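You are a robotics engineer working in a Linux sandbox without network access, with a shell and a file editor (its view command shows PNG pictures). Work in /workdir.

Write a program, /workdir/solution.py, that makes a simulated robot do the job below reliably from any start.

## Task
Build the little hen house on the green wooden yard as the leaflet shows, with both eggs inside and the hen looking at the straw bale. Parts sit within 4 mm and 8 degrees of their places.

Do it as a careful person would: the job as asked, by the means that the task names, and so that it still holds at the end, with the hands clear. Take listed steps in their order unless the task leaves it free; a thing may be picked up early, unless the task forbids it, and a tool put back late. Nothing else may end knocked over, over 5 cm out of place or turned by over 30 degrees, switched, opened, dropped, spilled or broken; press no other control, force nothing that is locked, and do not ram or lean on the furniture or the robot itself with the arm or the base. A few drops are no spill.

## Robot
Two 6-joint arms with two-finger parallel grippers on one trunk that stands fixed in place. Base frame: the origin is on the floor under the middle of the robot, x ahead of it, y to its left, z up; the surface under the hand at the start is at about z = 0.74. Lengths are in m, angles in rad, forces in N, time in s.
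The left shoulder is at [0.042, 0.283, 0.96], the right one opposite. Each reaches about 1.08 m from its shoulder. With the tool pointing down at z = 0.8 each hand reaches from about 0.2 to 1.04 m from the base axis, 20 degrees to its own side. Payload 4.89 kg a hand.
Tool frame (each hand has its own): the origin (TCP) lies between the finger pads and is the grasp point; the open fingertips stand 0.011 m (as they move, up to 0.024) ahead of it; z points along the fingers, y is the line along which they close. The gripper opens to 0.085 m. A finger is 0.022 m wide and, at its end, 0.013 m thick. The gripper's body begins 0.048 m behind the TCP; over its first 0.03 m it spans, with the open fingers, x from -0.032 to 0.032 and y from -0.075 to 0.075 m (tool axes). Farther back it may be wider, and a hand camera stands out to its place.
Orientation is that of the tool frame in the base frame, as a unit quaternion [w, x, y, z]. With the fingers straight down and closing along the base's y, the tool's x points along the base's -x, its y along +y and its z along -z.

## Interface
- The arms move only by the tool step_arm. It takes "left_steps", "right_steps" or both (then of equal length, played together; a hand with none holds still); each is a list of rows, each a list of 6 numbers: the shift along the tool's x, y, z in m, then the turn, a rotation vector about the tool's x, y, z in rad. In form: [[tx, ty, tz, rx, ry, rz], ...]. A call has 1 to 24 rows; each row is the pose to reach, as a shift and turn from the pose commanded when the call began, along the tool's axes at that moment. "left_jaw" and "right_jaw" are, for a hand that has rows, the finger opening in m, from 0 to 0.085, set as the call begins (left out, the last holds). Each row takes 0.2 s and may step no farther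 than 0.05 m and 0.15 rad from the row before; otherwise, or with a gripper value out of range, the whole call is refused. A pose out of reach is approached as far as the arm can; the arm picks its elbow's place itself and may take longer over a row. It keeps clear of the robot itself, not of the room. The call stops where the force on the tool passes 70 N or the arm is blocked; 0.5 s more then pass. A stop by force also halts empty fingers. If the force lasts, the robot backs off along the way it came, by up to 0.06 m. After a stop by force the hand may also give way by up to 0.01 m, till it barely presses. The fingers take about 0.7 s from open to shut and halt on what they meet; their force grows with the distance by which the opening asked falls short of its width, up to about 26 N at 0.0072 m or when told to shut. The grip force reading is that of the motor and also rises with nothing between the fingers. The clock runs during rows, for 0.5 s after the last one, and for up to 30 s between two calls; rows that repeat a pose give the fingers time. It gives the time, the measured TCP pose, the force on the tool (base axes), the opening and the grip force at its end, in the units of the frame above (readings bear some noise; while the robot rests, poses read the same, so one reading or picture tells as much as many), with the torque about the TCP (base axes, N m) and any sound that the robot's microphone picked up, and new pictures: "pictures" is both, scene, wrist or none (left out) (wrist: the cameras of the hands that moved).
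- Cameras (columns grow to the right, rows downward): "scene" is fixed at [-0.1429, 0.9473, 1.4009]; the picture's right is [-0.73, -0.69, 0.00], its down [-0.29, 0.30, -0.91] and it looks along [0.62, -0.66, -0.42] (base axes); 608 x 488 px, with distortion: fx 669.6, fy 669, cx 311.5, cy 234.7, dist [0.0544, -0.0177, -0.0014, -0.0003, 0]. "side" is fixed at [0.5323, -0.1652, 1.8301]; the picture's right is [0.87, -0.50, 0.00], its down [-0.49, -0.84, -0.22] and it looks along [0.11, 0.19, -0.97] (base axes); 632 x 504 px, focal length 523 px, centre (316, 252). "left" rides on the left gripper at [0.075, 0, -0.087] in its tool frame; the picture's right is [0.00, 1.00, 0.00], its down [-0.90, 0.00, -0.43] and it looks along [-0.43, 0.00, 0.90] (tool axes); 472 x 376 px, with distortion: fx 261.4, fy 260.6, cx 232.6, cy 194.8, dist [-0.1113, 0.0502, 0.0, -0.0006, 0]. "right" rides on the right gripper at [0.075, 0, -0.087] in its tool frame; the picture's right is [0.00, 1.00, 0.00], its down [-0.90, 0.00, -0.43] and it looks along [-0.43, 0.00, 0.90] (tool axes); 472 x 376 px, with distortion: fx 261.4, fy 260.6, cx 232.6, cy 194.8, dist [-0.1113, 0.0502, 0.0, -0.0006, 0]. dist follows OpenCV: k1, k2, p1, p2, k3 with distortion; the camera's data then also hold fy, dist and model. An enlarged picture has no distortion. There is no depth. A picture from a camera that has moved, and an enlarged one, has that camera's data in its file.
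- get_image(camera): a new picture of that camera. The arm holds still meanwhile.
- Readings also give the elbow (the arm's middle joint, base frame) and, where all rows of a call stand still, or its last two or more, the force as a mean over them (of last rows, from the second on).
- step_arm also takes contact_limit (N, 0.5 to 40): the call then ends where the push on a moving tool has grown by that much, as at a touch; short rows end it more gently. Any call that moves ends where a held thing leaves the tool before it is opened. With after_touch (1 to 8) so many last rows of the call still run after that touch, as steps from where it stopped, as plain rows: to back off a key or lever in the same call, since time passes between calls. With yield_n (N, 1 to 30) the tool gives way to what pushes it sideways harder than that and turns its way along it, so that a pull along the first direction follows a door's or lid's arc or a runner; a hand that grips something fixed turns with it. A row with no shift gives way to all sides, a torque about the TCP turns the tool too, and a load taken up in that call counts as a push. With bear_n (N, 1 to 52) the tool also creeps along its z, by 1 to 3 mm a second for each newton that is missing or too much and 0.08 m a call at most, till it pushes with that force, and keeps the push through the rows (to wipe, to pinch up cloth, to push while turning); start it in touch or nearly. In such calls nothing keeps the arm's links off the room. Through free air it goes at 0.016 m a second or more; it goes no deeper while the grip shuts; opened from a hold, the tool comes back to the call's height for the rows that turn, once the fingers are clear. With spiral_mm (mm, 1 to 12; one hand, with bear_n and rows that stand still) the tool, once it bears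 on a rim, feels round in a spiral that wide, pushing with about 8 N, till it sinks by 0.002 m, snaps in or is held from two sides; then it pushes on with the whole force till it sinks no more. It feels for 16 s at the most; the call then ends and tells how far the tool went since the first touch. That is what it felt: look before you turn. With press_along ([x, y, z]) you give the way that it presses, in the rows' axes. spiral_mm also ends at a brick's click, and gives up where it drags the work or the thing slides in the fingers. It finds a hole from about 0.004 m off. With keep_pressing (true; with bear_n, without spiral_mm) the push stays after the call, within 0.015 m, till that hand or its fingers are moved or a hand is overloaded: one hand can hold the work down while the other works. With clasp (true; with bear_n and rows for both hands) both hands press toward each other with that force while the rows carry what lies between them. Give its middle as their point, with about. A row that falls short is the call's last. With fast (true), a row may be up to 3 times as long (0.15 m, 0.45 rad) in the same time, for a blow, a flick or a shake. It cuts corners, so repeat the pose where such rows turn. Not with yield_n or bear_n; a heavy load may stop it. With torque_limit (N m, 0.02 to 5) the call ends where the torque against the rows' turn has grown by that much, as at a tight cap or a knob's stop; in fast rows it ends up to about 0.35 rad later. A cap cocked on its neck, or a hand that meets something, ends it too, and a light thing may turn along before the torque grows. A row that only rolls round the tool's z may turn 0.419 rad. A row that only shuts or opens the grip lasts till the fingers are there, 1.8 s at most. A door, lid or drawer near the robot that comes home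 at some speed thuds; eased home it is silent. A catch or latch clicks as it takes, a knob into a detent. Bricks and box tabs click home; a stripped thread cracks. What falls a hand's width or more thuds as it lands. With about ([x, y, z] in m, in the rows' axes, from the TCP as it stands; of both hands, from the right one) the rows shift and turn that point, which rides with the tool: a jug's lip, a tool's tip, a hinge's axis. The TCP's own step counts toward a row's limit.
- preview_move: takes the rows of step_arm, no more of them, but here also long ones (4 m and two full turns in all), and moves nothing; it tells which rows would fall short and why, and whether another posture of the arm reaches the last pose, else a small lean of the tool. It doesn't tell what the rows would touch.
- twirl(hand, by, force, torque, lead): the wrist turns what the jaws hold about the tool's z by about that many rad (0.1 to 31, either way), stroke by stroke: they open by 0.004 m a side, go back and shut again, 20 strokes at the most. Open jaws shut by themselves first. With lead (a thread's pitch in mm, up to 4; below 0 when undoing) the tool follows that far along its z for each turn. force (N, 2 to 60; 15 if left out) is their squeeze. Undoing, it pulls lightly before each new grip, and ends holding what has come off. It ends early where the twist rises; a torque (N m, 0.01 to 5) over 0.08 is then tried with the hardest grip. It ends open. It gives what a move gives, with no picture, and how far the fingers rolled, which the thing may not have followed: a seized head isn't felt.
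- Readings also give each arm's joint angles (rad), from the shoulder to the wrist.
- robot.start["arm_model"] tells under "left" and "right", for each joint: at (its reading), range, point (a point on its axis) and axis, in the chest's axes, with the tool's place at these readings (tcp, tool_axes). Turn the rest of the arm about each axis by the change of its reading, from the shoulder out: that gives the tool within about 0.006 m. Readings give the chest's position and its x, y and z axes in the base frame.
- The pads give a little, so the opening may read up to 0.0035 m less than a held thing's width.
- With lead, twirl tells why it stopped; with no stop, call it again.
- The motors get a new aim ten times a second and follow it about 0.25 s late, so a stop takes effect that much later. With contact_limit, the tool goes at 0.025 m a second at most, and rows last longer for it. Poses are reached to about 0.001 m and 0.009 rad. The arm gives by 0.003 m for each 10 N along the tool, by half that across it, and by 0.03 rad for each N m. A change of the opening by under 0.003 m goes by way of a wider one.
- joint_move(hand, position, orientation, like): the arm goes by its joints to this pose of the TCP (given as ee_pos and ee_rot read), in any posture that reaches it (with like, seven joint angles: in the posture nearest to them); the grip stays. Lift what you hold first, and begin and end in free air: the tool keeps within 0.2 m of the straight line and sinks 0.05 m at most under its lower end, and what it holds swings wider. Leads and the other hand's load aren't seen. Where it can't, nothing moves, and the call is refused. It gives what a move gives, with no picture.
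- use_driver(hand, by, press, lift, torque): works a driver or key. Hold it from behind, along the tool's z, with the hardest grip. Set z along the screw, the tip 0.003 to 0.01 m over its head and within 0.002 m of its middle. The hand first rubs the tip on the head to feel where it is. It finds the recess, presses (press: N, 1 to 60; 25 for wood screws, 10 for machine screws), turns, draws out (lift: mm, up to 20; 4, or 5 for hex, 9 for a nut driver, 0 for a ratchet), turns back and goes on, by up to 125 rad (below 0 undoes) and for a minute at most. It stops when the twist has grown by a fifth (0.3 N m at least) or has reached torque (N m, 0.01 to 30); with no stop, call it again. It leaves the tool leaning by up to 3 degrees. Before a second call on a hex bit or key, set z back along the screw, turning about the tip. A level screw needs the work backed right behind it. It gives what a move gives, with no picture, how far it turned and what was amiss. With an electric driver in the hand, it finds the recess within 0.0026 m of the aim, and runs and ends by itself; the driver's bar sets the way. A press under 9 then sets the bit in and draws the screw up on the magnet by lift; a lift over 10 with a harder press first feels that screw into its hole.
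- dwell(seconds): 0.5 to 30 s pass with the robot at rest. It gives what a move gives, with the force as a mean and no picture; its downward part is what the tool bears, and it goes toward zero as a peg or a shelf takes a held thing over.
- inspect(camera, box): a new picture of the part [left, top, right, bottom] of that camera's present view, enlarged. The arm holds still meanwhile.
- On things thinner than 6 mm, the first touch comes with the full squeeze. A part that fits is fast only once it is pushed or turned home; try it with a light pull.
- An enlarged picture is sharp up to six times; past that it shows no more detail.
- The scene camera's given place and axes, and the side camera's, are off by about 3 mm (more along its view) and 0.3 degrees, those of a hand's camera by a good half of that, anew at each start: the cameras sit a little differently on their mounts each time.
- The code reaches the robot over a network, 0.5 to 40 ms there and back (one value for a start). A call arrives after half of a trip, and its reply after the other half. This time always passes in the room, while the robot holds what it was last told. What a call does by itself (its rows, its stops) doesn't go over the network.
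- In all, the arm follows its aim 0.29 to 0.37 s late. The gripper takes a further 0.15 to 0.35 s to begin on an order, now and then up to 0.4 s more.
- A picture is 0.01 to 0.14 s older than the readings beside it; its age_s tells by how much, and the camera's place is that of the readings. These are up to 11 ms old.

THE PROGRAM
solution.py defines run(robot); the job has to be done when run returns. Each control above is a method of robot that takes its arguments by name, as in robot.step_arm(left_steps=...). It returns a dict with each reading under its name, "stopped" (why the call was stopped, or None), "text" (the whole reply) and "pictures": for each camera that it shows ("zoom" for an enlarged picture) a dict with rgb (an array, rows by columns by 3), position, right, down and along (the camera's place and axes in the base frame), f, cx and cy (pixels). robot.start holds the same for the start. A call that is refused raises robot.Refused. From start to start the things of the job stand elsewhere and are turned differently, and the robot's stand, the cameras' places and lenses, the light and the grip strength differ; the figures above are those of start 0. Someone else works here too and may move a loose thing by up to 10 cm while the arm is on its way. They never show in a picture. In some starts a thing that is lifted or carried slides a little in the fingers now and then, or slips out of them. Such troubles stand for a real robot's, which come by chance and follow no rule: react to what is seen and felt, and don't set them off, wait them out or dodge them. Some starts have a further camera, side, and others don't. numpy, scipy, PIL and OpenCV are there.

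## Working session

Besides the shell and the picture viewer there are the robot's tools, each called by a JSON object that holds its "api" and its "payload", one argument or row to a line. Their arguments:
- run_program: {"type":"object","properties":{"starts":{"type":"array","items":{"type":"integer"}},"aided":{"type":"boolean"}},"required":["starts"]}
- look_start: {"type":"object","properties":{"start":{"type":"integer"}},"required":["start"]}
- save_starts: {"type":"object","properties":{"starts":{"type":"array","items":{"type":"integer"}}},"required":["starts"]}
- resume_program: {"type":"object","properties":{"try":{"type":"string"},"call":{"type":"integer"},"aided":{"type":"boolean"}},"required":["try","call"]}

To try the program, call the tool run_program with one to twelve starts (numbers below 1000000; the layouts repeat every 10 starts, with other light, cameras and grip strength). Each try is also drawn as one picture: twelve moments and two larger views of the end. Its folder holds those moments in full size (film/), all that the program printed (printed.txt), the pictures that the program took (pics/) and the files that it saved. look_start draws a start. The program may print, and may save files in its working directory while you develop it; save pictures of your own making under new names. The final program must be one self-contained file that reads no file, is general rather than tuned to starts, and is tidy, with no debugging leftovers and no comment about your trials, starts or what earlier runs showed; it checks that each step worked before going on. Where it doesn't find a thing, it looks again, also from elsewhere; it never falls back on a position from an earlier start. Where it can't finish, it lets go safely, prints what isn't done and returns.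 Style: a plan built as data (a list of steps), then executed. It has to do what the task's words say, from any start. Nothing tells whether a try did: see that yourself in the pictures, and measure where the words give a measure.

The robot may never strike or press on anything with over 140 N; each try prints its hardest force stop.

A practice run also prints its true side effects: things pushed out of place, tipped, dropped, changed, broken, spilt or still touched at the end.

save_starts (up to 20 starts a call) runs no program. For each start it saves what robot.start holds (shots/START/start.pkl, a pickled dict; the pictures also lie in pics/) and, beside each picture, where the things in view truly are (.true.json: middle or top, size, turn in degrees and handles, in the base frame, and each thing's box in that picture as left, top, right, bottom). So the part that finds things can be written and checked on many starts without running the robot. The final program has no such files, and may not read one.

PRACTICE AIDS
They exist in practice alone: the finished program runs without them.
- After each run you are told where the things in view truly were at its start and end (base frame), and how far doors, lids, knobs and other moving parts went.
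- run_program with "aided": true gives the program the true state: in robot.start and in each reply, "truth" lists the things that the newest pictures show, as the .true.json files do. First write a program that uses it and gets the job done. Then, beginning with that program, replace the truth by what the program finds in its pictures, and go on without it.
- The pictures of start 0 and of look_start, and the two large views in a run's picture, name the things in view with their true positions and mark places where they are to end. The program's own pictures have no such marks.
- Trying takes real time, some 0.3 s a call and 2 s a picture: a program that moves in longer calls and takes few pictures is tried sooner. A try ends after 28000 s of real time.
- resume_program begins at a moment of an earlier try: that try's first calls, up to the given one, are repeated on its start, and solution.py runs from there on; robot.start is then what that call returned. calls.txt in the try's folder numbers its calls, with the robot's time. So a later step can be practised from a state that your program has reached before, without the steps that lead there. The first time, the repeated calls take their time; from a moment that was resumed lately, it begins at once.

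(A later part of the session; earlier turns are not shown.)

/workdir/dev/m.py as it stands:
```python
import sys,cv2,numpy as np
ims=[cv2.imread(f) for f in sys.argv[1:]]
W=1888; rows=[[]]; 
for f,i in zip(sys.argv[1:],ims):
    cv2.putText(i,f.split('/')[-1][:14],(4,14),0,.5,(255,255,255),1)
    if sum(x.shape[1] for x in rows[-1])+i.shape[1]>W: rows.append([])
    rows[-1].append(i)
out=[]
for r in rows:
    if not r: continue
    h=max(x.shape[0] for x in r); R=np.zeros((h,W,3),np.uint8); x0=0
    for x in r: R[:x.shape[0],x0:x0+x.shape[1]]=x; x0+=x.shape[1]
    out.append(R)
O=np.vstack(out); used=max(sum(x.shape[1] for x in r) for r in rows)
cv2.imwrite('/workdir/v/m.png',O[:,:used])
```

```bash
cd /workdir; ls runs/022_start91/ov | sed -n 15,45p; python3 dev/m.py runs/022_start91/ov/026_r_window_wall* runs/022_start91/ov/031_r_gable* runs/022_start91/ov/020_r_plain* ; cat src/20_parts.py
```

```text
008_window_wall.jpg
008_window_wall.pkl
009_r_window_wall.jpg
009_r_window_wall.pkl
010_fit.jpg
010_fit.pkl
011_r_window_wall.jpg
011_r_window_wall.pkl
012_r_window_wall.jpg
012_r_window_wall.pkl
013_r_window_wall.jpg
013_r_window_wall.pkl
014_r_window_wall.jpg
014_r_window_wall.pkl
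015_r_window_wall.jpg
015_r_window_wall.pkl
016_r_window_wall.jpg
016_r_window_wall.pkl
017_r_window_wall.jpg
017_r_window_wall.pkl
018_r_window_wall.jpg
018_r_window_wall.pkl
019_plain_wall.jpg
019_plain_wall.pkl
020_r_plain_wall.jpg
020_r_plain_wall.pkl
021_r_plain_wall.jpg
021_r_plain_wall.pkl
022_r_plain_wall.jpg
022_r_plain_wall.pkl
023_r_plain_wall.jpg


# ---------------------------------------------------------------- the kit, in mm

class Part(Shape):
    """A kind of part.

    pinches: where fingers can close on it, each as (direction, width, point midway between the pads);
    rounds: the same for its solids that are round about z, each as (direction, width, the solid's index);
    twins: the poses that lay the part onto itself; depth: how far it sinks into its place;
    drop: how far short of that it may be let go, where the fingers can't follow."""

    def __init__(self, name, *solids, twins, depth, drop=0, pinches=(), rounds=()):
        super().__init__(*solids)
        self.name, self.twins, self.pinches, self.rounds = name, twins, pinches, rounds
        self.depth, self.drop = depth * MM, drop * MM


def about_z(count):
    return [turn(Z, 360 * k / count) for k in range(count)]


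def either_way_up(height):
    return about_z(2) + [shift_mm(z=height) @ turn(axis, 180) for axis in (X, Y)]


def wall(name, length, *features, holes=()):
    return Part(name, Solid(box(length, 4, (0, 79)), PINK, holes), *features, depth=81,
                pinches=[(Y, 4, (0, 0, 0)), (Z, 79, (0, 0, 39.5))], twins=about_z(2) if features else either_way_up(79))


def disc(radius, height, thickness, colour):
    return Solid(sheet(ring(radius) + (0, height), thickness), colour)


CORNERS = list(itertools.product((-1, 1), repeat=2))
BOARD_TOP, TABLE_TOP = -25.5, -33.5

YARD = Shape(
    Solid(moved(slab(220, 240, (BOARD_TOP, 0), 6), -35), GREEN,
          [Solid(moved(box(18.7, 18.7, (-17, 0)), 50 * x, 60 * y)) for x, y in CORNERS]
          + [Solid(box(39, 69, (-6, 0))), Solid(moved(box(15, 20.9, (-12, 0)), -105, -60)),
             Solid(moved(box(29.2, 45.2, (-8, 0)), -105, 65))]),
    Solid(box((-143, -55), 40, (0, 0.1)), WOOD))
BRACKETS = Shape(*[Solid(moved(box(a, b, (BOARD_TOP, -15.5)), x * (119 - a / 2) - 35, y * (129 - b / 2)), WOOD)
                   for x, y in CORNERS for a, b in ((38, 8), (8, 38))])
GROUND = Shape(Solid(box((-165, 175), 840, (TABLE_TOP, BOARD_TOP))), Solid(box((-198, 500), 1030, (-62, TABLE_TOP))))
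SIDE_TABLE = Shape(Solid(box((-198, 500), (-1000, -515), (-62, TABLE_TOP)), GREY))
TABLES = (GROUND, SIDE_TABLE)
POST_RACK, WALL_RACK, TRAY = (Shape(Solid(box(*size, (0, 17)), GREY)) for size in ((285, 42), (160, 260), (128, 148)))
PATCH = Shape(Solid(box(240, 240, (0, 20))))
LEAFLET = Shape(Solid(sheet([(0, 0), (150, 260), (160, 260), (160, -8), (5, -8)], 420), GREY))

NEST = Part(
    'nest', Solid(slab(38, 68, (0, 20), 2), ORANGE, [Solid(moved(lathe((12.3, 20), (12.3, 12)), 0, y)) for y in (-16, 16)]),
    pinches=[(X, 38, (0, 0, 0)), (Y, 68, (0, 0, 0)), (Z, 20, (0, 0, 10))], twins=about_z(2), depth=6)
EGG = Part(
    'egg', Solid(lathe((3.9, 0), (7.5, 1.5), (10.1, 4), (11.8, 7.5), (12.6, 11.6), (12.5, 16), (11.7, 20.4), (10.2, 24.5), (8.3, 28),
                       (5.9, 30.5), (2.9, 32), sides=18), GREY),
    pinches=[(Z, 32, (0, 0, 16))], rounds=[(X, 25, 0)], twins=about_z(6), depth=8, drop=5)
POST = Part(
    'post', Solid(box(18, 18, (0, 17)), GREY), Solid(box(8.2, 8.2, (17, 98)), GREY),
    *[Solid(moved(box(6.5, 6.5, (17, 98)), 5.75 * x, 5.75 * y), GREY) for x, y in CORNERS],
    Solid(lathe((2.9, 98), (2.9, 104), (1.7, 107), sides=12), WOOD),
    pinches=[(X, 18, (0, 0, 0))], twins=about_z(4), depth=17)
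PLAIN_WALL = wall('plain wall', 110)
WINDOW_WALL = wall('window wall', 90, disc(16, 52.5, 4.2, GREY), disc(12, 52.5, 4.4, ANY))
DOOR_WALL = wall('doorway wall', 110, Solid(box(56, 4, (0, 62)), GREY, [Solid(box(48, 4, (0, 58)))]),
                 holes=[Solid(box(56, 4, (0, 62)))])
FRAME = Part(
    'ceiling frame',
    Solid(box(124, 144, (0, 10)), WOOD,
          [Solid(box(68, 88, (0, 10)))] + [Solid(moved(box(4.6, 61.3, (0, 10)), x)) for x in (-50, 50)]
          + [Solid(moved(lathe((3.7, 0), (3.7, 10), sides=12), 50 * x, 60 * y)) for x, y in CORNERS]),
    pinches=[(X, 28, (48, 0, 0)), (Y, 28, (0, 58, 0)), (Z, 10, (0, 0, 5))], twins=either_way_up(10), depth=9)
GABLE = Part(
    'gable', Solid(sheet([(-74, 0), (74, 0), (0, 50)], 4), YELLOW), Solid(box(60, 4, (-9, 0)), YELLOW), disc(8, 20, 4.2, GREY),
    pinches=[(Y, 4, (0, 0, 0)), (Z, 59, (0, 0, 20.5))], twins=about_z(2), depth=9)
ROOF = Part(
    'roof',
    *[Solid([(x, side * y, z) for x in (-72, 72) for y, z in ((0, 0), (86, -58), (88, -55), (0, 4.4))], BLUE) for side in (-1, 1)],
    Solid(box(144, 16, (-1, 24.5)), GREY, [Solid(lathe((3.4, 11.5), (3.4, 24.5), sides=12))]),
    Solid([(x, y, z) for x in (-46, 46) for y, z in ((0, 0), (20.7, -14), (-20.7, -14))], WOOD),
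    pinches=[(Y, 16, (0, 0, 0)), (unit(np.array([0, 58, 86])), 3.6, (0, 0, 2.2))], twins=about_z(2), depth=14)
BALE = Part(
    'straw bale', Solid(cushion(28, 44, 30, 2.1), YELLOW),
    pinches=[(X, 28, (0, 0, 0)), (Y, 44, (0, 0, 0)), (Z, 30, (0, 0, 15))], twins=either_way_up(30), depth=8)
HEN = Part(
    'hen', Solid(sheet(ring(22.4, 16.4, 24) + (0, 32.2), 13.2), ORANGE), Solid(box(19, 13.6, (0.3, 18)), ORANGE),
    Solid(sheet([(-22.5, 33.8), (-29.7, 53.2), (-29, 55.6), (-20.3, 56.5), (-10.4, 41.5)], 13), ORANGE),
    Solid(sheet([(5.8, 44), (7.7, 56.6), (10.4, 61.5), (14.8, 63.2), (19.6, 61.7), (23.2, 58.5), (23, 54), (21, 38)], 13), ORANGE),
    Solid(sheet([(8.3, 61), (8.3, 65.8), (10.6, 68.2), (22.2, 68.2), (24.4, 65.8), (24.4, 61)], 4.2), ORANGE),
    Solid(sheet([(23, 53), (23, 58), (31.4, 54.7)], 5), YELLOW),
    pinches=[(Y, 14, (0, 0, 0)), (X, 45, (0, 0, 0))], twins=about_z(1), depth=12)
VANE = Part(
    'weather vane', Solid(lathe(*[(9 * np.cos(a), 9 * np.sin(a)) for a in np.linspace(-51, 80, 8) * DEG], sides=16), YELLOW),
    Solid(lathe((3, -7), (3, -16.5), (1.8, -19), sides=12), WOOD), Solid(lathe((2, 8), (2, 23), sides=12), YELLOW),
    Solid(box((-18, 14), 3, (21, 25)), YELLOW), Solid(sheet([(14, 16), (14, 30), (26, 23)], 3), YELLOW),
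    Solid(sheet([(-26, 16), (-26, 30), (-17.5, 25), (-17.5, 21)], 3), YELLOW),
    pinches=[(Y, 3, (0, 0, 0))], rounds=[(X, 6, 1)] + [(turn(Y, tilt)[:3, 0], 18, 0) for tilt in (0, -20, 20)],
    twins=about_z(1), depth=12)

# What each holder's slots can take, and how it stands there.
SEATS = {
    POST_RACK: {POST: [shift_mm(x, 0, 4) for x in (-112.5, -37.5, 37.5, 112.5)]},
    WALL_RACK: {GABLE: [shift_mm(0, y, 17.5) for y in range(-110, 111, 44)],
                **{part: [shift_mm(0, y, 3.5) @ turn(X, lean) for y in range(-110, 111, 44) for lean in (-3, 3)]
                   for part in (DOOR_WALL, WINDOW_WALL, PLAIN_WALL)}},
    TRAY: {EGG: [shift_mm(36 * x, 46 * y, 12) for x, y in CORNERS],
           HEN: [shift_mm(36 * x, 34 * y, 5) @ turn(Z, way) for x, y in CORNERS for way in (-90, 90)],
           VANE: [shift_mm(36 * x, 34 * y, 24) @ turn(Z, way) for x, y in CORNERS for way in (0, 90, 180, 270)]}}


def tip_depth(opening):
    """How far ahead of the TCP the fingertips stand."""
    return np.sqrt(0.0575 ** 2 - (opening / 2 - 0.0057) ** 2) - 0.033


@functools.lru_cache(maxsize=None)
def gripper(opening, padding):
    """The hand in its tool frame, for an opening in whole mm. All that lies behind the fingers is thickened by a padding."""
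    pad, tip = opening / 2, tip_depth(opening * MM) / MM

    def padded(points, across):
        return np.vstack([moved(points, *corner) for corner in box(2 * padding, across, 2 * padding)])

    def side(width, *outline):
        return np.array([(x, y, z) for x in (-width / 2, width / 2) for y, z in outline])

    finger = side(22, (pad, tip), (pad + 7.5, tip), (pad + 13.5, tip - 6), (pad + 13.5, tip - 40), (pad, tip - 40))
    links = [side(30, (pad + 1, tip - 40), (pad + 15, tip - 38), (pad + 33, tip - 47), (pad + 33, tip - 57), (pad + 3, tip - 57)),
             side(39, (pad + 2.5, tip - 46), (pad + 16, tip - 46), (21, -84), (7, -84)),
             side(26, (62, -35), (76, -35), (71, -95), (40, -92), (40, -78))]
    body = [box(60, 46, (-102, -48)) + box(64, 84, (-102, -78)), lathe((39, -102), (39, -170), sides=12),
            box((-57, -30), 36, (-124, -84)),
            box((62, 99), 36, (-118, -91)) + box((75, 90), 36, (-91, -84)) + box((35, 40), 12, (-128, -116))]
    halves = [finger] + [padded(link, (0, padding)) for link in links]
    return Shape(*[Solid(half * (1, sign, 1)) for half in halves for sign in (-1, 1)],
                 *[Solid(padded(points, 2 * padding)) for points in body])


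def hand_at(tool, opening, padding=0):
    return Thing(gripper(int(np.clip(round(opening / MM), 0, 85)), padding), tool)Traceback (most recent call last):
  File "/workdir/dev/m.py", line 6, in <module>
    if sum(x.shape[1] for x in rows[-1])+i.shape[1]>W: rows.append([])
                                         ^^^^^^^
AttributeError: 'NoneType' object has no attribute 'shape'
```

View /workdir/v/m.png

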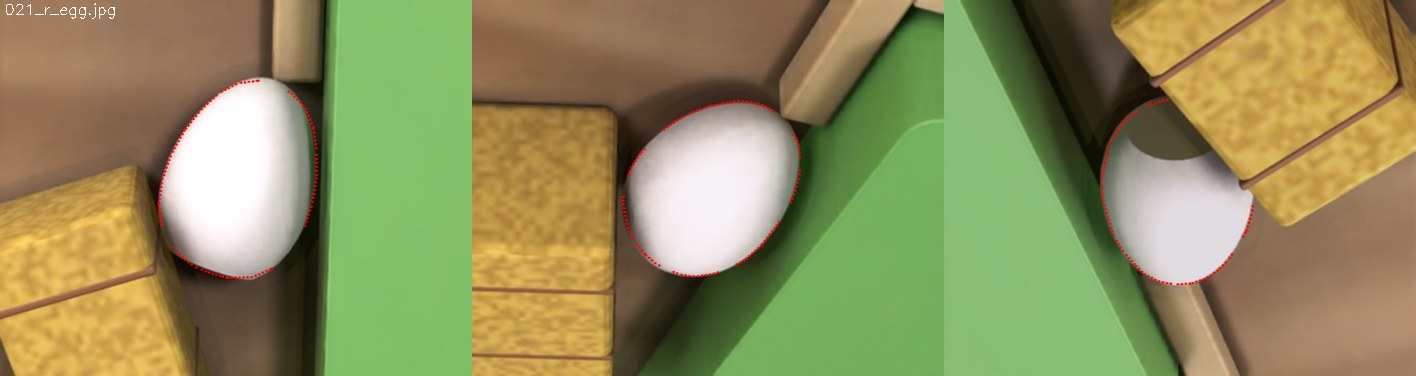

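```bash
cd /workdir; python3 dev/m.py runs/022_start91/ov/026_r_window_wall.jpg runs/022_start91/ov/031_r_gable.jpg runs/022_start91/ov/020_r_plain_wall.jpg
```

```text
(no output)
```

View /workdir/v/m.png

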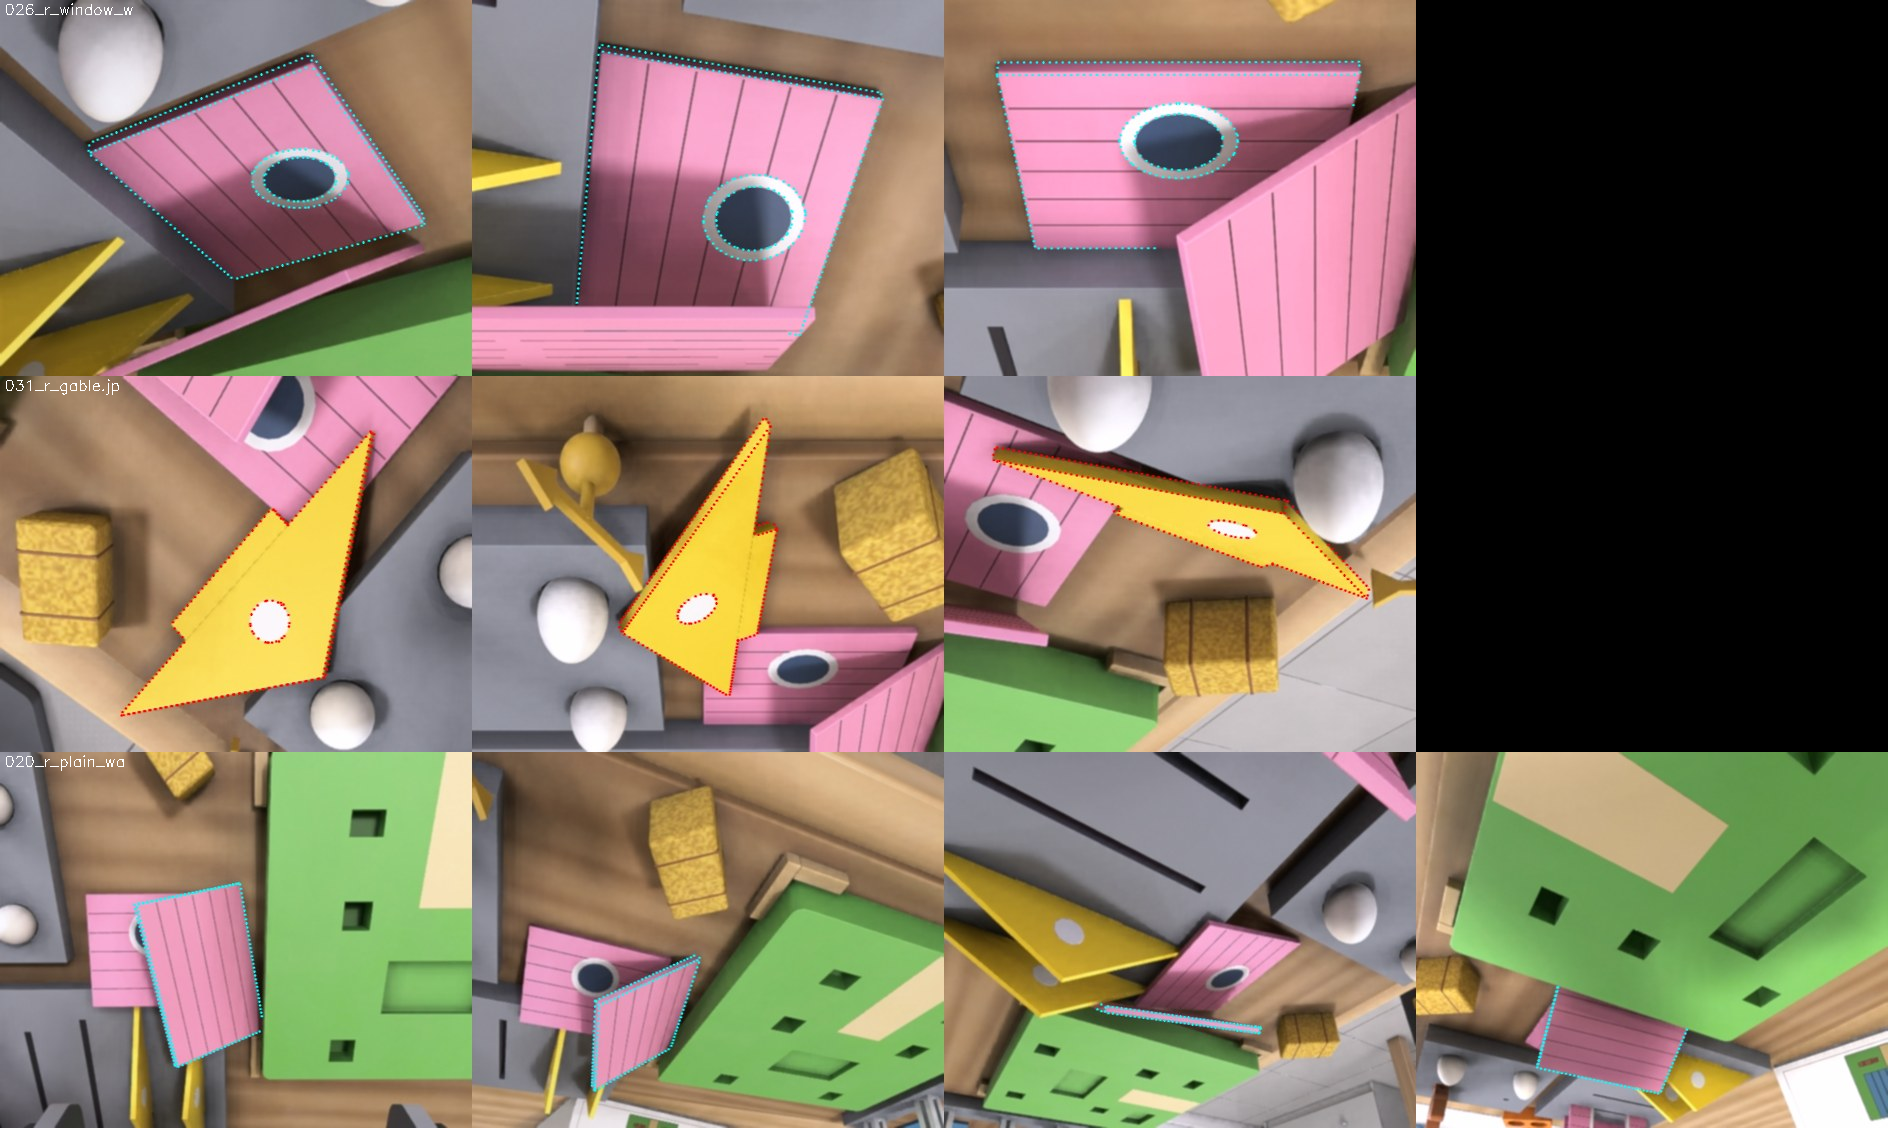

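```bash
cd /workdir; cat src/25_plan.py src/60_site.py
```

```text
# ---------------------------------------------------------------- the leaflet's steps

@dataclass(eq=False)
class Step:
    """Put a part at a place, given in the yard's frame.

    `on` names the steps whose parts receive it, `under` the step whose part shuts it in."""
    name: str
    part: Part
    place: np.ndarray
    on: tuple = ()
    under: str = ''


def at(x, y, z, yaw=0):
    return shift_mm(x, y, z) @ turn(Z, yaw)


# The yard's frame has its origin on the yard under the middle of the house; the path leads to the front along -x.
POSTS = ('back left post', 'back right post', 'front left post', 'front right post')
PLAN = [
    Step('nest', NEST, at(0, 0, -6), under='ceiling frame'),
    Step('left egg', EGG, at(0, 16, 6), on=('nest',), under='ceiling frame'),
    Step('right egg', EGG, at(0, -16, 6), on=('nest',), under='ceiling frame'),
    Step('back left post', POST, at(50, 60, -17), under='ceiling frame'),
    Step('back right post', POST, at(50, -60, -17), under='ceiling frame'),
    Step('front left post', POST, at(-50, 60, -17), under='ceiling frame'),
    Step('front right post', POST, at(-50, -60, -17), under='ceiling frame'),
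    Step('back wall', PLAIN_WALL, at(50, 0, 0, yaw=90), on=POSTS[:2], under='ceiling frame'),
    Step('left wall', WINDOW_WALL, at(0, 60, 0), on=POSTS[::2], under='ceiling frame'),
    Step('right wall', WINDOW_WALL, at(0, -60, 0), on=POSTS[1::2], under='ceiling frame'),
    Step('front wall', DOOR_WALL, at(-50, 0, 0, yaw=90), on=POSTS[2:], under='ceiling frame'),
    Step('ceiling frame', FRAME, at(0, 0, 81), on=POSTS, under='roof'),
    Step('back gable', GABLE, at(50, 0, 91, yaw=90), on=('ceiling frame',), under='roof'),
    Step('front gable', GABLE, at(-50, 0, 91, yaw=90), on=('ceiling frame',), under='roof'),
    Step('roof', ROOF, at(0, 0, 141), on=('back gable', 'front gable')),
    Step('straw bale', BALE, at(-105, 65, -8)),
    Step('hen', HEN, at(-105, -60, -12, yaw=90)),
    Step('weather vane', VANE, at(0, 0, 172.5, yaw=-90), on=('roof',)),
]


# ---------------------------------------------------------------- knowing where things are

# Places for the left hand's camera as x, y, z, yaw, pitch; the right hand mirrors them.
# The lookouts are in the base frame, the others in the yard's.
LOOKOUTS = [(0.48, 0.18, 1.2, 0, 38), (0.65, 0.4, 1.2, -70, 40), (0.4, 0.15, 1.3, 0, 25)]
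AROUND_YARD = [(-0.11, 0, 0.27, 0, 23), (-0.075, -0.11, 0.26, 70, 33), (-0.075, 0.11, 0.26, -70, 33), (-0.24, 0, 0.23, 0, 50)]
OVER_TABLE = [(-0.08, 0.08, 0.33, 0, 55), (-0.15, 0.17, 0.33, 0, 25), (-0.15, 0.4, 0.33, 0, 25), (0, 0.44, 0.33, -15, 48),
              (0.15, 0.36, 0.33, 130, 25), (0.15, 0.12, 0.33, 130, 25)]
TABLE_MIDDLE, TABLE_EXTENT = (0.05, 0, TABLE_TOP * MM), (0.27, 0.55)
SIDE_MIDDLE, SIDE_EXTENT = (0.05, -0.65, TABLE_TOP * MM), (0.27, 0.14)
STEPS = {step.name: step for step in PLAN}


class Site:
    """What the robot knows of the table, and its ways of looking at it.

    A part is loose, built in (by its step's name), held by an arm, or lost; a lost one has poses where it may be.
    `unseen` names the steps whose parts were built in and can since be seen neither there nor elsewhere."""

    def __init__(self, robot):
        self.arms = Body(robot).arms
        self.yard, self.fixed, self.loose, self.built, self.lost, self.unseen = None, [], [], {}, [], set()

    @property
    def scene(self):
        return self.fixed + self.loose + list(self.built.values())

    @property
    def sight(self):
        """All that may show in a picture."""
        return self.scene + [thing for arm in self.arms for thing in arm.now.load]

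    @property
    def table(self):
        """The middle of the table's top."""
        return apply(self.yard.pose, TABLE_MIDDLE)

    @property
    def to_do(self):
        return [step for step in PLAN if step.name not in self.built]

    def travel(self, arm, goal, jaw=None):
        """Takes a hand to a pose through the air; it feels its way on the last stretch, down among the things."""
        if jaw is not None:
            arm.jaw = jaw
        postures = way(arm, goal, self.scene)
        if postures is None:
            raise Trouble(f'the {arm.side} hand has no free way')
        tools = [posture.tool for posture in postures]
        aloft = max([1] + [index + 1 for index, posture in enumerate(postures) if posture.lowest > SKYLINE])
        if arm.follow(tools[:aloft], jaw=jaw, rest=1) or tools[aloft:] and arm.follow(tools[aloft:], contact_limit=15):
            if arm.held:
                arm.check_hold()
            raise Trouble(f'the {arm.side} arm was stopped on its way')

    def park(self, arm):
        """Takes a hand out of the way; one that holds a part stays low over the table, beside the yard."""
        goals = [parking(arm)]
        if arm.held:
            spots = apply(self.yard.pose, [(-0.05, y * arm.sign, 0) for y in (0.3, 0.24)])
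            goals = [shift(*(spot - arm.now.load[0].centre)[:2], SKYLINE + 0.03 - arm.now.lowest) @ arm.aim for spot in spots]
            goals = [goal for goal in goals if way(arm, goal, self.scene)]
        if goals and norm(arm.aim[:3, 3] - goals[0][:3, 3]) > 0.01:
            self.travel(arm, goals[0])

    def tour(self, frame, stations, points=None):
        """Pictures from each free hand at each of some stations."""
        views = []
        for arm in self.arms:
            self.park(arm.other)
            for x, y, z, yaw, pitch in () if arm.held else stations:
                goal = reachable(arm, frame @ camera_at(np.array([x, y * arm.sign, z]), yaw * arm.sign, pitch))
                if way(arm, goal, self.scene):
                    self.travel(arm, goal, OPEN)
                    views.append(arm.view(points))
        return views

    def watch(self, arm, things, eyes, busy=()):
        """Takes a hand to where it sees some things from a new side, clear of the postures that the other arm will take."""
        points = spread_out(np.vstack([apply(thing.pose, thing.shape.wire) for thing in things]), 60)
        distance = 0.17 + 0.6 * norm(np.ptp(points, axis=0))
        hands = [thing for posture in busy for thing in posture.things]
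        blockers = [thing for thing in self.scene if thing not in things] + [arm.other.now.hand] + arm.other.now.load
        for tool in viewpoints(arm, points, blockers, eyes, min(distance, 0.33)):
            there = arm.posture(tool, OPEN)
            if (there.room(self.scene + hands, 0.025) > 0.02
                    and all(there.arm_room(posture, 0.03) > 0.025 for posture in busy) and way(arm, tool, self.scene)):
                self.travel(arm, tool, OPEN)
                return True
        return False

    def look_around(self, things, count=3):
        """Pictures of some things from several sides, by the nearer hand."""
        arm = min(self.arms, key=lambda arm: norm(things[0].centre - arm.chain.base) + bool(arm.held))
        self.park(arm.other)
        views = []
        while len(views) < count and self.watch(arm, things, [view.eye for view in views]):
            views.append(arm.view(np.vstack([thing.corners for thing in things])))
        return views

    def spot_yard(self, yaws):
        """The yard as seen from afar."""
        for station in LOOKOUTS:
            views = self.tour(np.eye(4), [station])
            yard, seen = level_candidates(YARD, views, [], np.array([0.7, 0, 0.775]), (0.35, 0.5), yaws)[0]
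            if seen.share > 0.25:
                return yard
        raise Trouble("the yard isn't to be seen")

    def find_yard(self):
        """Finds the yard, then learns from it its exact pose, how the cameras sit on the hands and their colour casts."""
        yard = self.spot_yard(np.arange(0, 360, 3))
        views = self.tour(yard.pose, AROUND_YARD, yard.corners)
        mounts = [Unknown(np.eye(4), slack(2, 0.3), views=[view for view in views if view.camera == arm.side]) for arm in self.arms]
        if not all(mount.views for mount in mounts):
            raise Trouble("a hand can't get near the yard")
        before = [mount.views[0].pose for mount in mounts]
        fit([yard], views, [], [Unknown(yard.pose, slack((20, 20, 8), (0.01, 0.01, 2)), [yard])] + mounts, (6, 4, 2, 1, 0.5))
        if likeness(yard, views, []).share < 0.5:
            raise Trouble("the yard isn't where it seemed to be")
        for arm, mount, first in zip(self.arms, mounts, before):
            arm.mount, arm.gains = arm.mount @ inverse(first) @ mount.views[0].pose, white_balance(mount.views)
        self.yard, self.fixed = yard, [yard] + [Thing(shape, yard.pose) for shape in (BRACKETS, *TABLES)]

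    def follow_yard(self):
        """Looks whether the yard has been moved; if so, all that stands on its board is taken to have moved with it."""
        riders = [thing for thing in self.scene if thing.shape is not LEAFLET]
        for from_afar in (False, True):
            if from_afar:
                twist = difference(self.spot_yard(heading(self.yard.pose[:3, 0]) + np.arange(-60, 60, 3)).pose, self.yard.pose)
                Unknown(shift(*self.yard.pose[:3, 3]), None, riders).advance(twist * (1, 1, 0, 0, 0, 1))
            views, unknown = self.look_around([self.yard]), Unknown(self.yard.pose, slack((3, 3, 0.3), (0.01, 0.01, 1.5)), riders)
            align(self.yard, views, self.sight, unknown)
            fit([self.yard], views, self.sight, [unknown], (1.5, 0.7))
            if likeness(self.yard, views, self.sight).share > 0.35:
                return
        raise Trouble("the yard isn't to be seen")

    def survey(self):
        """Looks over the table for the leaflet, the holders and all parts that aren't known yet."""
        frame = self.yard.pose @ shift(*DICE.normal(size=3) * (0.015, 0.015, 0))
        views, known = self.tour(frame, OVER_TABLE), [thing.shape for thing in self.fixed]
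        if LEAFLET not in known:
            centre, yaws = apply(self.yard.pose, (0.27, 0, -0.026)), heading(self.yard.pose[:3, 0]) + np.arange(-30, 30)
            leaflet, seen = level_candidates(LEAFLET, views, self.sight, centre, (0.15, 0.3), yaws)[0]
            self.fixed += [leaflet] * bool(seen.share > 0.32)
        for shape in SEATS:
            if shape not in known:
                self.find_holder(shape, views)
        for part in sorted(self.missing(), key=lambda part: -part.radius * (part.colour != WOOD)):
            if not self.find(part, views, self.table, TABLE_EXTENT):
                self.find(part, views, apply(self.yard.pose, SIDE_MIDDLE), SIDE_EXTENT)

    def find_holder(self, shape, views):
        """Seeks a holder in pictures, then looks from close by what stands in it."""
        found = level_candidates(shape, views, self.sight, self.table + 0.025 * Z, TABLE_EXTENT, np.arange(-90, 90, 2))
        others = [thing for thing in self.fixed if thing.shape not in TABLES]
        for holder in [thing for thing, seen in found if seen.share > 0.2 and gap(thing, others, MM) > -3 * MM]:
            tall = [Thing(part, holder.pose @ seat) for part, seats in SEATS[shape].items() for seat in seats]
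            close = self.look_around([holder] + tall)
            measure(holder, close, self.sight, slack(1, (0.01, 0.01, 0.5)))
            parts = seated_parts(holder, close, self.sight + [holder], self.missing())
            if parts or likeness(holder, close, self.sight).share > 0.6:
                self.fixed.append(holder)
                self.loose += parts
                return

    def missing(self):
        """The parts of the plan that are nowhere to be had."""
        known = self.loose + list(self.built.values()) + [arm.held for arm in self.arms if arm.held]
        return list((Counter(step.part for step in PLAN) - Counter(thing.shape for thing in known)).elements())

    def find(self, part, views, centre, extent, hints=()):
        """Seeks a part in pictures, and makes sure of each find from close by."""
        found = loose_candidates(part, views, self.sight, centre, extent)
        found += rated([Thing(part, hint) for hint in hints], views, self.sight, slack(3, 4))
        places = [shift(*thing.centre) for thing, seen in sorted(found, key=lambda pair: -pair[1].share) if seen.share > 0.1]
        for place in distinct(places, part.radius, 1, 3):
            near = [thing for thing, _ in found if norm(thing.centre - place[:3, 3]) < part.radius]
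            close = self.look_around(near)
            below = np.r_[place[:2, 3], centre[2]]
            options = loose_candidates(part, close, self.sight, below, (part.radius + 0.03,) * 2)
            thing, seen = max(options + rated(near, close, self.sight, slack(2, 4)), key=lambda pair: pair[1].weight)
            if seen.share > 0.42 and gap(thing, self.loose + list(self.built.values()), MM) > -3 * MM:
                self.loose.append(thing)
                return True
        return False

    def lose(self, thing, *hints):
        """Notes that a part is no longer where it was known to be."""
        self.loose = [other for other in self.loose if other is not thing]
        self.built = {name: other for name, other in self.built.items() if other is not thing}
        self.lost.append((thing, [thing.pose, *hints]))

    def find_lost(self):
        """Seeks each lost part near where it was last; failing that, or if the next step lacks its part, all over the table."""
        sought = [thing.shape for thing, _ in self.lost] + [step.part for step in self.to_do[:1]]
        while self.lost:
            thing, hints = self.lost.pop()
            below = np.r_[thing.centre[:2], self.table[2]]
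            self.find(thing.shape, self.look_around([Thing(PATCH, shift(*below))], 4), below, (0.2, 0.2), hints)
        if set(sought) & set(self.missing()):
            self.survey()
        for step, thing in itertools.product(PLAN, list(self.loose)):
            if step.name not in self.built and thing.shape is step.part and self.sits(thing, step):
                self.loose.remove(thing)
                self.built[step.name] = thing

    def checked(self, thing, views):
        """A part measured anew, as it was if the pictures say little, or None if they show that it is gone."""
        again = Thing(thing.shape, thing.pose)
        seen = measure(again, views, [other for other in self.sight if other is not thing], slack(1.5, 2))
        return None if seen.refutes else again if seen.weight > 40 else thing

    def review(self):
        """Looks at the house again, and from close by at any part in doubt. A part that has gone is sought."""
        views = self.look_around(list(self.built.values())) if self.built else []
        for step in reversed(PLAN):
            if step.name not in self.built or step.under in self.built or step.name in self.unseen:
                continue
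            thing = self.built[step.name]
            again = self.checked(thing, views)
            if not again or not self.sits(again, step):
                again = self.checked(thing, self.look_around([thing]))
            if again:
                thing.pose = again.pose
                if not self.sits(thing, step):
                    self.loose.append(self.built.pop(step.name))
                continue
            self.lose(thing)
            self.find_lost()
            if step.part in self.missing() and step.name not in self.built:
                self.built[step.name] = thing
                self.unseen.add(step.name)

    def sits(self, thing, step):
        """Whether a part is in its step's place; since it can't sink into that, seeming too low counts for less.

        Its pose becomes that of the twin which is turned like the place."""
        place = self.yard.pose @ step.place
        thing.pose = min((thing.pose @ twin for twin in thing.shape.twins), key=lambda matrix: turn_between(matrix, place))
        turned = angle(thing.pose[:3, 2], Z) / 2 if step.part is EGG else turn_between(thing.pose, place)
        off = thing.centre - apply(place, step.part.centre)
        return norm(off * (1, 1, 1 if off[2] > 0 else 0.5)) < 3 * MM and turned < 6

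    def place(self, step):
        """Where a step's part has to go, given how the parts that receive it really stand."""
        planned, actual = [], []
        for name in step.on:
            corners = self.built[name].shape.corners
            top = corners[corners[:, 2] > corners[:, 2].max() - 12 * MM]
            planned += list(apply(self.yard.pose @ STEPS[name].place, top))
            actual += list(apply(self.built[name].pose, top))
        if not planned:
            return self.yard.pose @ step.place
        before, after = np.mean(planned, 0), np.mean(actual, 0)
        yaw = np.cross(planned - before, actual - after)[:, 2].sum() / ((planned - before)[:, :2] ** 2).sum()
        return shift(*after) @ turn(Z, yaw / DEG) @ shift(*-before) @ self.yard.pose @ step.place
```

```bash
cd /workdir; cat src/40_robot.py
```

```text
# ---------------------------------------------------------------- the robot

DOWN = turn(Y, 180)
MOUNT = shift(0.075, 0, -0.087) @ turn(Y, -25.45) @ turn(Z, 90)
OPEN = 0.085
SKYLINE = 0.87  # nothing that lies or stands loose on the table is higher than this
PADDING = 7     # mm that the bulk of a hand keeps off things, over and above what its fingers keep
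LINK = 0.07     # no link of an arm reaches farther than this from its skeleton


class Trouble(Exception):
    """A step went wrong in a way that looking again may mend."""


class Chain:
    """The kinematics of a six-joint arm in its elbow-up posture."""

    def __init__(self, model, chest, sign):
        points, across = np.array(model['point']) + chest, np.array(model['axis'][1])
        self.sign, self.base, self.limits = sign, points[0], np.delete(model['range'], 2, axis=0)
        inboard = (self.base - points) @ across
        flat = points + inboard[:, None] * across
        self.upper, self.fore = norm(flat[3] - flat[1]), norm(flat[4] - flat[3])
        self.offset, self.wrist = inboard[5], norm((flat[6] - flat[5])[:2])
        self.hand = points[5, 2] - model['tcp'][2] - chest[2]

    def angles(self, tools):
        """The joint angles that come nearest to a tool pose, or to each of many."""
        x, y, z, position = np.moveaxis(tools[..., :3, :], (-1, -2), (0, 1))
        reach = (position.T - self.hand * z.T - self.base).T
        bearing = np.arctan2(reach[1], reach[0]) + np.arcsin(np.clip(self.offset / np.hypot(reach[0], reach[1]), -1, 1))

        def outward(vector):
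            return vector[0] * np.cos(bearing) + vector[1] * np.sin(bearing)

        pitch = np.arctan2(outward(z), -z[2])
        out, up = outward(reach) - self.wrist * np.cos(pitch), reach[2] - self.wrist * np.sin(pitch)
        elbow = np.arccos(np.clip((out ** 2 + up ** 2 - self.upper ** 2 - self.fore ** 2) / (2 * self.upper * self.fore), -1, 1))
        shoulder = np.arctan2(out, up) - np.arctan2(self.fore * np.sin(elbow), self.upper + self.fore * np.cos(elbow))
        tilt = np.arccos(np.clip(self.sign * (z[0] * np.sin(bearing) - z[1] * np.cos(bearing)), -1, 1))
        roll = np.arctan2(*(outward(axis) * np.cos(pitch) + axis[2] * np.sin(pitch) for axis in (y, -x)))
        return np.stack([-self.sign * bearing, shoulder, elbow, shoulder + elbow + pitch, tilt, -self.sign * roll], -1)

    def allows(self, angles, ease=1.0):
        """Whether the joints stay off their ends and the arm isn't stretched or folded, with an ease from 0 to 1."""
        inside = np.all(np.abs(angles - self.limits.mean(1)) < np.ptp(self.limits, axis=1) / 2 - 0.04 - 0.11 * ease, axis=-1)
        elbow, tilt = angles[..., 2], angles[..., 4]
        return inside & (elbow > 0.15 + 0.2 * ease) & (elbow < 2.5) & (np.abs(np.cos(tilt)) < 0.95 - 0.03 * ease)

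    def forward(self, angles):
        """The tool's pose and the arm's skeleton at some joint angles."""
        bearing, shoulder, elbow, roll = -self.sign * angles[0], angles[1], angles[1] + angles[2], -self.sign * angles[5]
        outward, across = np.array([np.cos(bearing), np.sin(bearing), 0]), np.array([-np.sin(bearing), np.cos(bearing), 0])
        joint = self.base + self.upper * (np.sin(shoulder) * outward + np.cos(shoulder) * Z)
        end = joint + self.fore * (np.sin(elbow) * outward + np.cos(elbow) * Z)
        axis, inboard = np.cos(angles[3] - elbow) * outward + np.sin(angles[3] - elbow) * Z, -self.offset * across
        z = np.sin(angles[4]) * np.cross(across, axis) - self.sign * np.cos(angles[4]) * across
        x = -np.cos(roll) * axis - np.sin(roll) * np.cross(z, axis)
        centre = end + inboard + self.wrist * axis
        skeleton = [self.base + inboard, joint + inboard, joint, end, end + inboard, centre, centre + 0.06 * z]
        return pose(centre + self.hand * z, np.c_[x, np.cross(z, x), z]), np.array(skeleton)


class Posture:
    """The space that an arm takes up, with its hand and what that holds."""

    def __init__(self, chain, angles, opening, held=None):
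        self.tool, skeleton = chain.forward(angles)
        self.balls = np.vstack([np.linspace(a, b, count, endpoint=False)
                                for a, b, count in zip(skeleton, skeleton[1:], (8, 2, 8, 3, 2, 2))] + [skeleton[-1]])
        self.load = [Thing(held.shape, self.tool @ held.pose)] if held else []
        self.opening, self.things = opening, [hand_at(self.tool, opening, PADDING)] + self.load

    @property
    def hand(self):
        return hand_at(self.tool, self.opening)

    @property
    def lowest(self):
        return min(thing.corners[:, 2].min() for thing in self.things)

    def room(self, scene, limit):
        """The room between all this and some things, up to a limit."""
        for thing in self.things:
            limit = gap(thing, scene, limit)
        return link_room(self.balls[:17], self.things, link_room(self.balls, scene, limit))

    def arm_room(self, other, limit):
        """The room between the links of this arm and all of another one, and the other way round."""
        limit = min(limit, norm(self.balls[:, None] - other.balls).min() - 2 * LINK)
        return link_room(self.balls, other.things, link_room(other.balls, self.things, limit))


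def link_room(balls, things, limit):
    for thing in things:
        if limit > 0 and norm(balls - thing.centre).min() < thing.shape.radius + LINK + limit:
            limit = thing.shape.clearance(apply(inverse(thing.pose), balls), limit + LINK) - LINK
    return limit


class Arm:
    """One arm: its readings, its plain moves and its camera. `held` is the part in its fingers, in the tool frame."""

    def __init__(self, body, side, sign):
        self.body, self.side, self.sign = body, side, sign
        self.chain = Chain(body.reply['arm_model'][side], np.array(body.reply['chest position']), sign)
        self.aim, self.jaw, self.held, self.mount, self.gains = self.tool, OPEN, None, MOUNT, np.ones(3)

    @property
    def other(self):
        return next(arm for arm in self.body.arms if arm is not self)

    @property
    def tool(self):
        reply = self.body.reply
        return pose(reply[f'{self.side}_ee_pos'], Rotation.from_quat(np.roll(reply[f'{self.side}_ee_rot'], -1)).as_matrix())

    @property
    def width(self):
        return self.body.reply[f'{self.side}_width']

    @property
    def holds(self):
        """Whether the fingers squeeze something."""
        return self.width > self.jaw + 1.5 * MM and self.body.reply[f'{self.side}_grip_force'] > 3

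    @property
    def now(self):
        return Posture(self.chain, self.chain.angles(self.tool), self.width, self.held)

    def posture(self, tool, opening, held=None, ease=1.0):
        """The arm at a tool pose; None where that is out of reach."""
        angles = self.chain.angles(tool)
        return Posture(self.chain, angles, opening, held) if self.chain.allows(angles, ease) else None

    def follow(self, poses, jaw=None, rest=0, **options):
        """Goes through tool poses, and tells whether the arm stopped before the last one.

        Rows count from the commanded pose, which can't be read; `aim` keeps track of it and is drawn toward the readings."""
        poses = list(poses) + [poses[-1]] * rest
        for first in range(0, len(poses), 24):
            steps = [inverse(self.aim) @ matrix for matrix in poses[first:first + 24]]
            rows = {f'{self.side}_steps': [np.r_[step[:3, 3], to_rotvec(step[:3, :3])].tolist() for step in steps]}
            if jaw is not None and first == 0:
                self.jaw = rows[f'{self.side}_jaw'] = float(np.clip(jaw, 0, OPEN))
            try:
                self.body.reply = reply = self.body.robot.step_arm(**rows, **options)
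            except self.body.robot.Refused as refusal:
                raise Trouble(f'a move was refused: {refusal}') from refusal
            astray = reply['stopped'] or 'bear_n' in options or 'out of reach' in reply['text']
            self.aim = self.tool if astray else squared(self.aim @ steps[-1])
            if reply['stopped']:
                return True
        self.aim = nudged(self.aim, difference(self.tool, self.aim) / 3)
        return False

    def slide(self, goal, pace=0.02, **options):
        """Goes straight to a pose, by a pace a row, and tells whether the arm stopped before it."""
        twist = difference(goal, self.aim)
        rows = int(max(norm(twist[:3]) / pace, norm(twist[3:]) / 0.1)) + 1
        return self.follow([nudged(self.aim, twist * (k + 1) / rows) for k in range(rows)], **options)

    def settle(self, goal, tolerance, point=np.zeros(3)):
        """Corrects the aim till a point of the tool frame reads within a tolerance of where it is at the goal."""
        there = shift(*point)
        for _ in range(8):
            twist = difference(goal @ there, self.tool @ there)
            twist[3:] *= norm(twist[3:]) > 0.008
            if norm(twist[:3]) < tolerance and not twist[3:].any():
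                return
            if self.slide(nudged(self.aim @ there, 0.75 * twist) @ inverse(there), rest=1):
                raise Trouble(f'the {self.side} arm was stopped')

    def set_jaw(self, opening):
        self.follow([self.aim], jaw=opening, rest=1)

    def skim(self, width):
        """Feels for the ground with the open fingertips, then backs off by as much as they come forward in shutting to a width."""
        if self.slide(self.aim @ shift(z=7 * MM), pace=0.001, contact_limit=3):
            self.settle(self.tool @ shift(z=tip_depth(self.width) - tip_depth(width)), 0.4 * MM)

    def check_hold(self):
        if not self.holds or 'left the' in (self.body.reply['stopped'] or ''):
            raise Trouble(f'the {self.held.shape.name} slipped out of the fingers')

    def get_clear(self, scene):
        """Draws the hand off things that it stands close to: up if it holds a part, else back along the fingers or up."""
        for _ in range(6):
            goals = [shift(z=0.025) @ self.aim] + [self.aim @ shift(z=-0.025)] * (not self.held)
            options = [posture for goal in goals if (posture := self.posture(goal, self.width, self.held, ease=0))]
            if self.now.room(scene, 0.01) > 2 * MM or not options:
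                return
            self.slide(max(options[::-1], key=lambda posture: max(posture.room(scene, 0.02), 0)).tool, pace=0.005, contact_limit=15)

    def view(self, points=None):
        """A picture from the hand's camera, enlarged to show some points if they are given."""
        if points is None:
            picture = self.body.robot.get_image(camera=self.side)['pictures'][self.side]
        else:
            picture = self.body.robot.inspect(camera=self.side, box=self.box_around(points))['pictures']['zoom']
        axes = np.c_[picture['right'], picture['down'], picture['along']]
        tool = squared(pose(self.tool[:3, 3], axes @ MOUNT[:3, :3].T))
        return View(picture, tool @ self.mount, self.side, [hand_at(arm.tool, arm.width) for arm in self.body.arms], self.gains)

    def box_around(self, points):
        lens = self.body.lenses[self.side]
        local, size = apply(inverse(self.tool @ self.mount), points), np.array(lens['rgb'].shape[1::-1])
        flat = np.clip(local[:, :2] / np.maximum(local[:, 2:], 0.01), -1, 1)
        k1, k2 = lens.get('dist', (0, 0))[:2]
        square = (flat ** 2).sum(1, keepdims=True)
        pixels = np.clip(lens['f'] * flat * (1 + k1 * square + k2 * square ** 2) + (lens['cx'], lens['cy']), 0, size)
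        half = size / 2 * np.clip(((np.ptp(pixels, axis=0) + 24) / size).max(), 1 / 6, 1)
        middle = np.clip((pixels.min(0) + pixels.max(0)) / 2, half, size - half)
        return np.r_[middle - half, middle + half].round().astype(int).tolist()


class Body:
    """The whole robot and its latest readings."""

    def __init__(self, robot):
        self.robot, self.reply, self.lenses = robot, robot.start, robot.start['pictures']
        self.arms = [Arm(self, 'left', 1), Arm(self, 'right', -1)]


# ---------------------------------------------------------------- ways through the air

def reachable(arm, tool):
    """The pose, drawn toward the arm's base as far as it takes to reach it."""
    inward = unit((arm.chain.base - tool[:3, 3]) * (1, 1, 0))
    poses = (shift(*inward * distance) @ tool for distance in np.arange(0, 0.3, 0.01))
    return next((matrix for matrix in poses if arm.chain.allows(arm.chain.angles(matrix))), tool)


def straight_rows(chain, poses):
    """Joint angles in short steps along straight lines through some poses, with a rest at each."""
    rows = []
    for start, end in zip(poses, poses[1:]):
        twist = difference(end, start)
        shares = np.linspace(0, 1, int(max(norm(twist[:3]) / 0.02, norm(twist[3:]) / 0.1)) + 2)[1:]
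        if norm(twist) > 1e-4:
            rows += [chain.angles(nudged(start, twist * share)) for share in (*shares, 1)]
    return rows


def joint_rows(chain, poses):
    """Joint angles in short, even steps through some poses, with a rest at each."""
    rows = []
    for start, end in zip(poses, poses[1:]):
        one, other = chain.angles(start), chain.angles(end)
        tools = [chain.forward(angles)[0] for angles in np.linspace(one, other, 13)]
        steps = np.array([difference(a, b) for a, b in zip(tools, tools[1:])])
        count = int(12 * max(norm(steps[:, :3]).max() / 0.04, norm(steps[:, 3:]).max() / 0.13)) + 1
        rows += [*np.linspace(one, other, count + 1)[1:], other, other]
    return rows


def way(arm, goal, scene):
    """Postures that take an arm to a goal over the things of the scene and past the other arm; None if none do."""
    other, chain = arm.other.now, arm.chain
    obstacles = scene + other.things

    def posture(angles):
        return Posture(chain, angles, arm.width if arm.held else max(arm.width, arm.jaw), arm.held)

    def room(there, limit):
        return there.arm_room(other, there.room(obstacles, limit))

    def clear(angles):
        there = posture(angles)
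        wanted = min([0.012] + [0.7 * spare + 0.08 * norm(there.tool[:3, 3] - end.tool[:3, 3]) for end, spare in zip(ends, spares)])
        return chain.allows(angles, -0.2) and room(there, wanted) > 0.999 * wanted

    def climb(end, height):
        """Poses from an end of the way up to a height, after a step aside if there is no room straight above."""
        for aside in [(0, 0), *ring(0.04, sides=8), *ring(0.08, sides=8)]:
            beside = shift(*aside) @ end.tool
            poses = [end.tool, beside, reachable(arm, shift(z=max(height - end.lowest, 0)) @ beside)]
            if all(map(clear, straight_rows(chain, poses))):
                return poses
        return None

    def routes():
        if norm(goal[:3, 3] - arm.aim[:3, 3]) < 0.05:
            yield joint_rows(chain, [arm.aim, goal])
        top = max([SKYLINE] + [thing.corners[:, 2].max() for thing in scene if thing.shape is not LEAFLET])
        for height in sorted({SKYLINE + 0.02, top + 0.02, top + 0.08, top + 0.15}):
            if (up := climb(ends[0], height)) and (down := climb(ends[1], height)):
                for vias in ([], [parking(arm)]) if height > top else ([],):
                    aloft = joint_rows(chain, [up[-1], *vias, down[-1]])
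                    yield straight_rows(chain, up) + aloft + straight_rows(chain, down[::-1])

    ends = [posture(chain.angles(tool)) for tool in (arm.aim, goal)]
    spares = [max(room(end, 0.025), 0) for end in ends]
    if not spares[1] or not chain.allows(chain.angles(goal), 0):
        return None
    return next((list(map(posture, rows)) for rows in routes() if all(map(clear, rows))), None)


def parking(arm):
    """Where a hand waits, high up and on its own side."""
    return shift(0.5, 0.4 * arm.sign, 1.12) @ DOWN


def camera_at(eye, yaw, pitch):
    """The tool pose that puts the hand's camera at a place, looking toward yaw and by pitch off straight down."""
    tool = turn(Z, yaw) @ turn(Y, 25.45 - pitch) @ DOWN
    return shift(*eye - (tool @ MOUNT)[:3, 3]) @ tool


def viewpoints(arm, points, scene, eyes, distance):
    """Tool poses for a picture of some points, the best first: unhindered, and unlike the views from the given eyes."""
    centre, options = (points.min(0) + points.max(0)) / 2, []
    for yaw, pitch, reach in itertools.product(range(-180, 180, 20), (15, 35, 55), distance + np.array([0, 0.06, 0.12])):
        direction = apply(turn(Z, yaw) @ turn(Y, -pitch), -Z)
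        eye = centre - reach * direction
        tool = camera_at(eye, yaw, pitch + 10)
        if np.isfinite(cost := strain(arm, tool)) and hand_at(tool, OPEN).corners[:, 2].min() > SKYLINE:
            hidden = np.mean(cast(scene, eye, unit(points - eye))[0] < norm(points - eye) - 3 * MM)
            alike = sum(np.exp(-(angle(direction, unit(centre - other)) / 50) ** 2) for other in eyes)
            options.append((2 * hidden + alike + 2 * reach + 0.01 * cost + 0.001 * turn_between(tool, arm.aim), tool))
    return [tool for _, tool in sorted(options, key=lambda option: option[0])]


def strain(arm, tools):
    """How awkward tool poses are for an arm: leaning, far off, or with the camera turned away; endless if out of reach."""
    lean, outward = angle(tools[..., :3, 2], -Z), (tools[..., :3, 3] - arm.chain.base) * (1, 1, 0)
    cost = 0.3 * lean + 30 * norm(outward) + 2 * (unit(outward) * tools[..., :3, 0]).sum(-1)
    return np.where(arm.chain.allows(arm.chain.angles(tools)) & (lean < 92), cost, np.inf)
```

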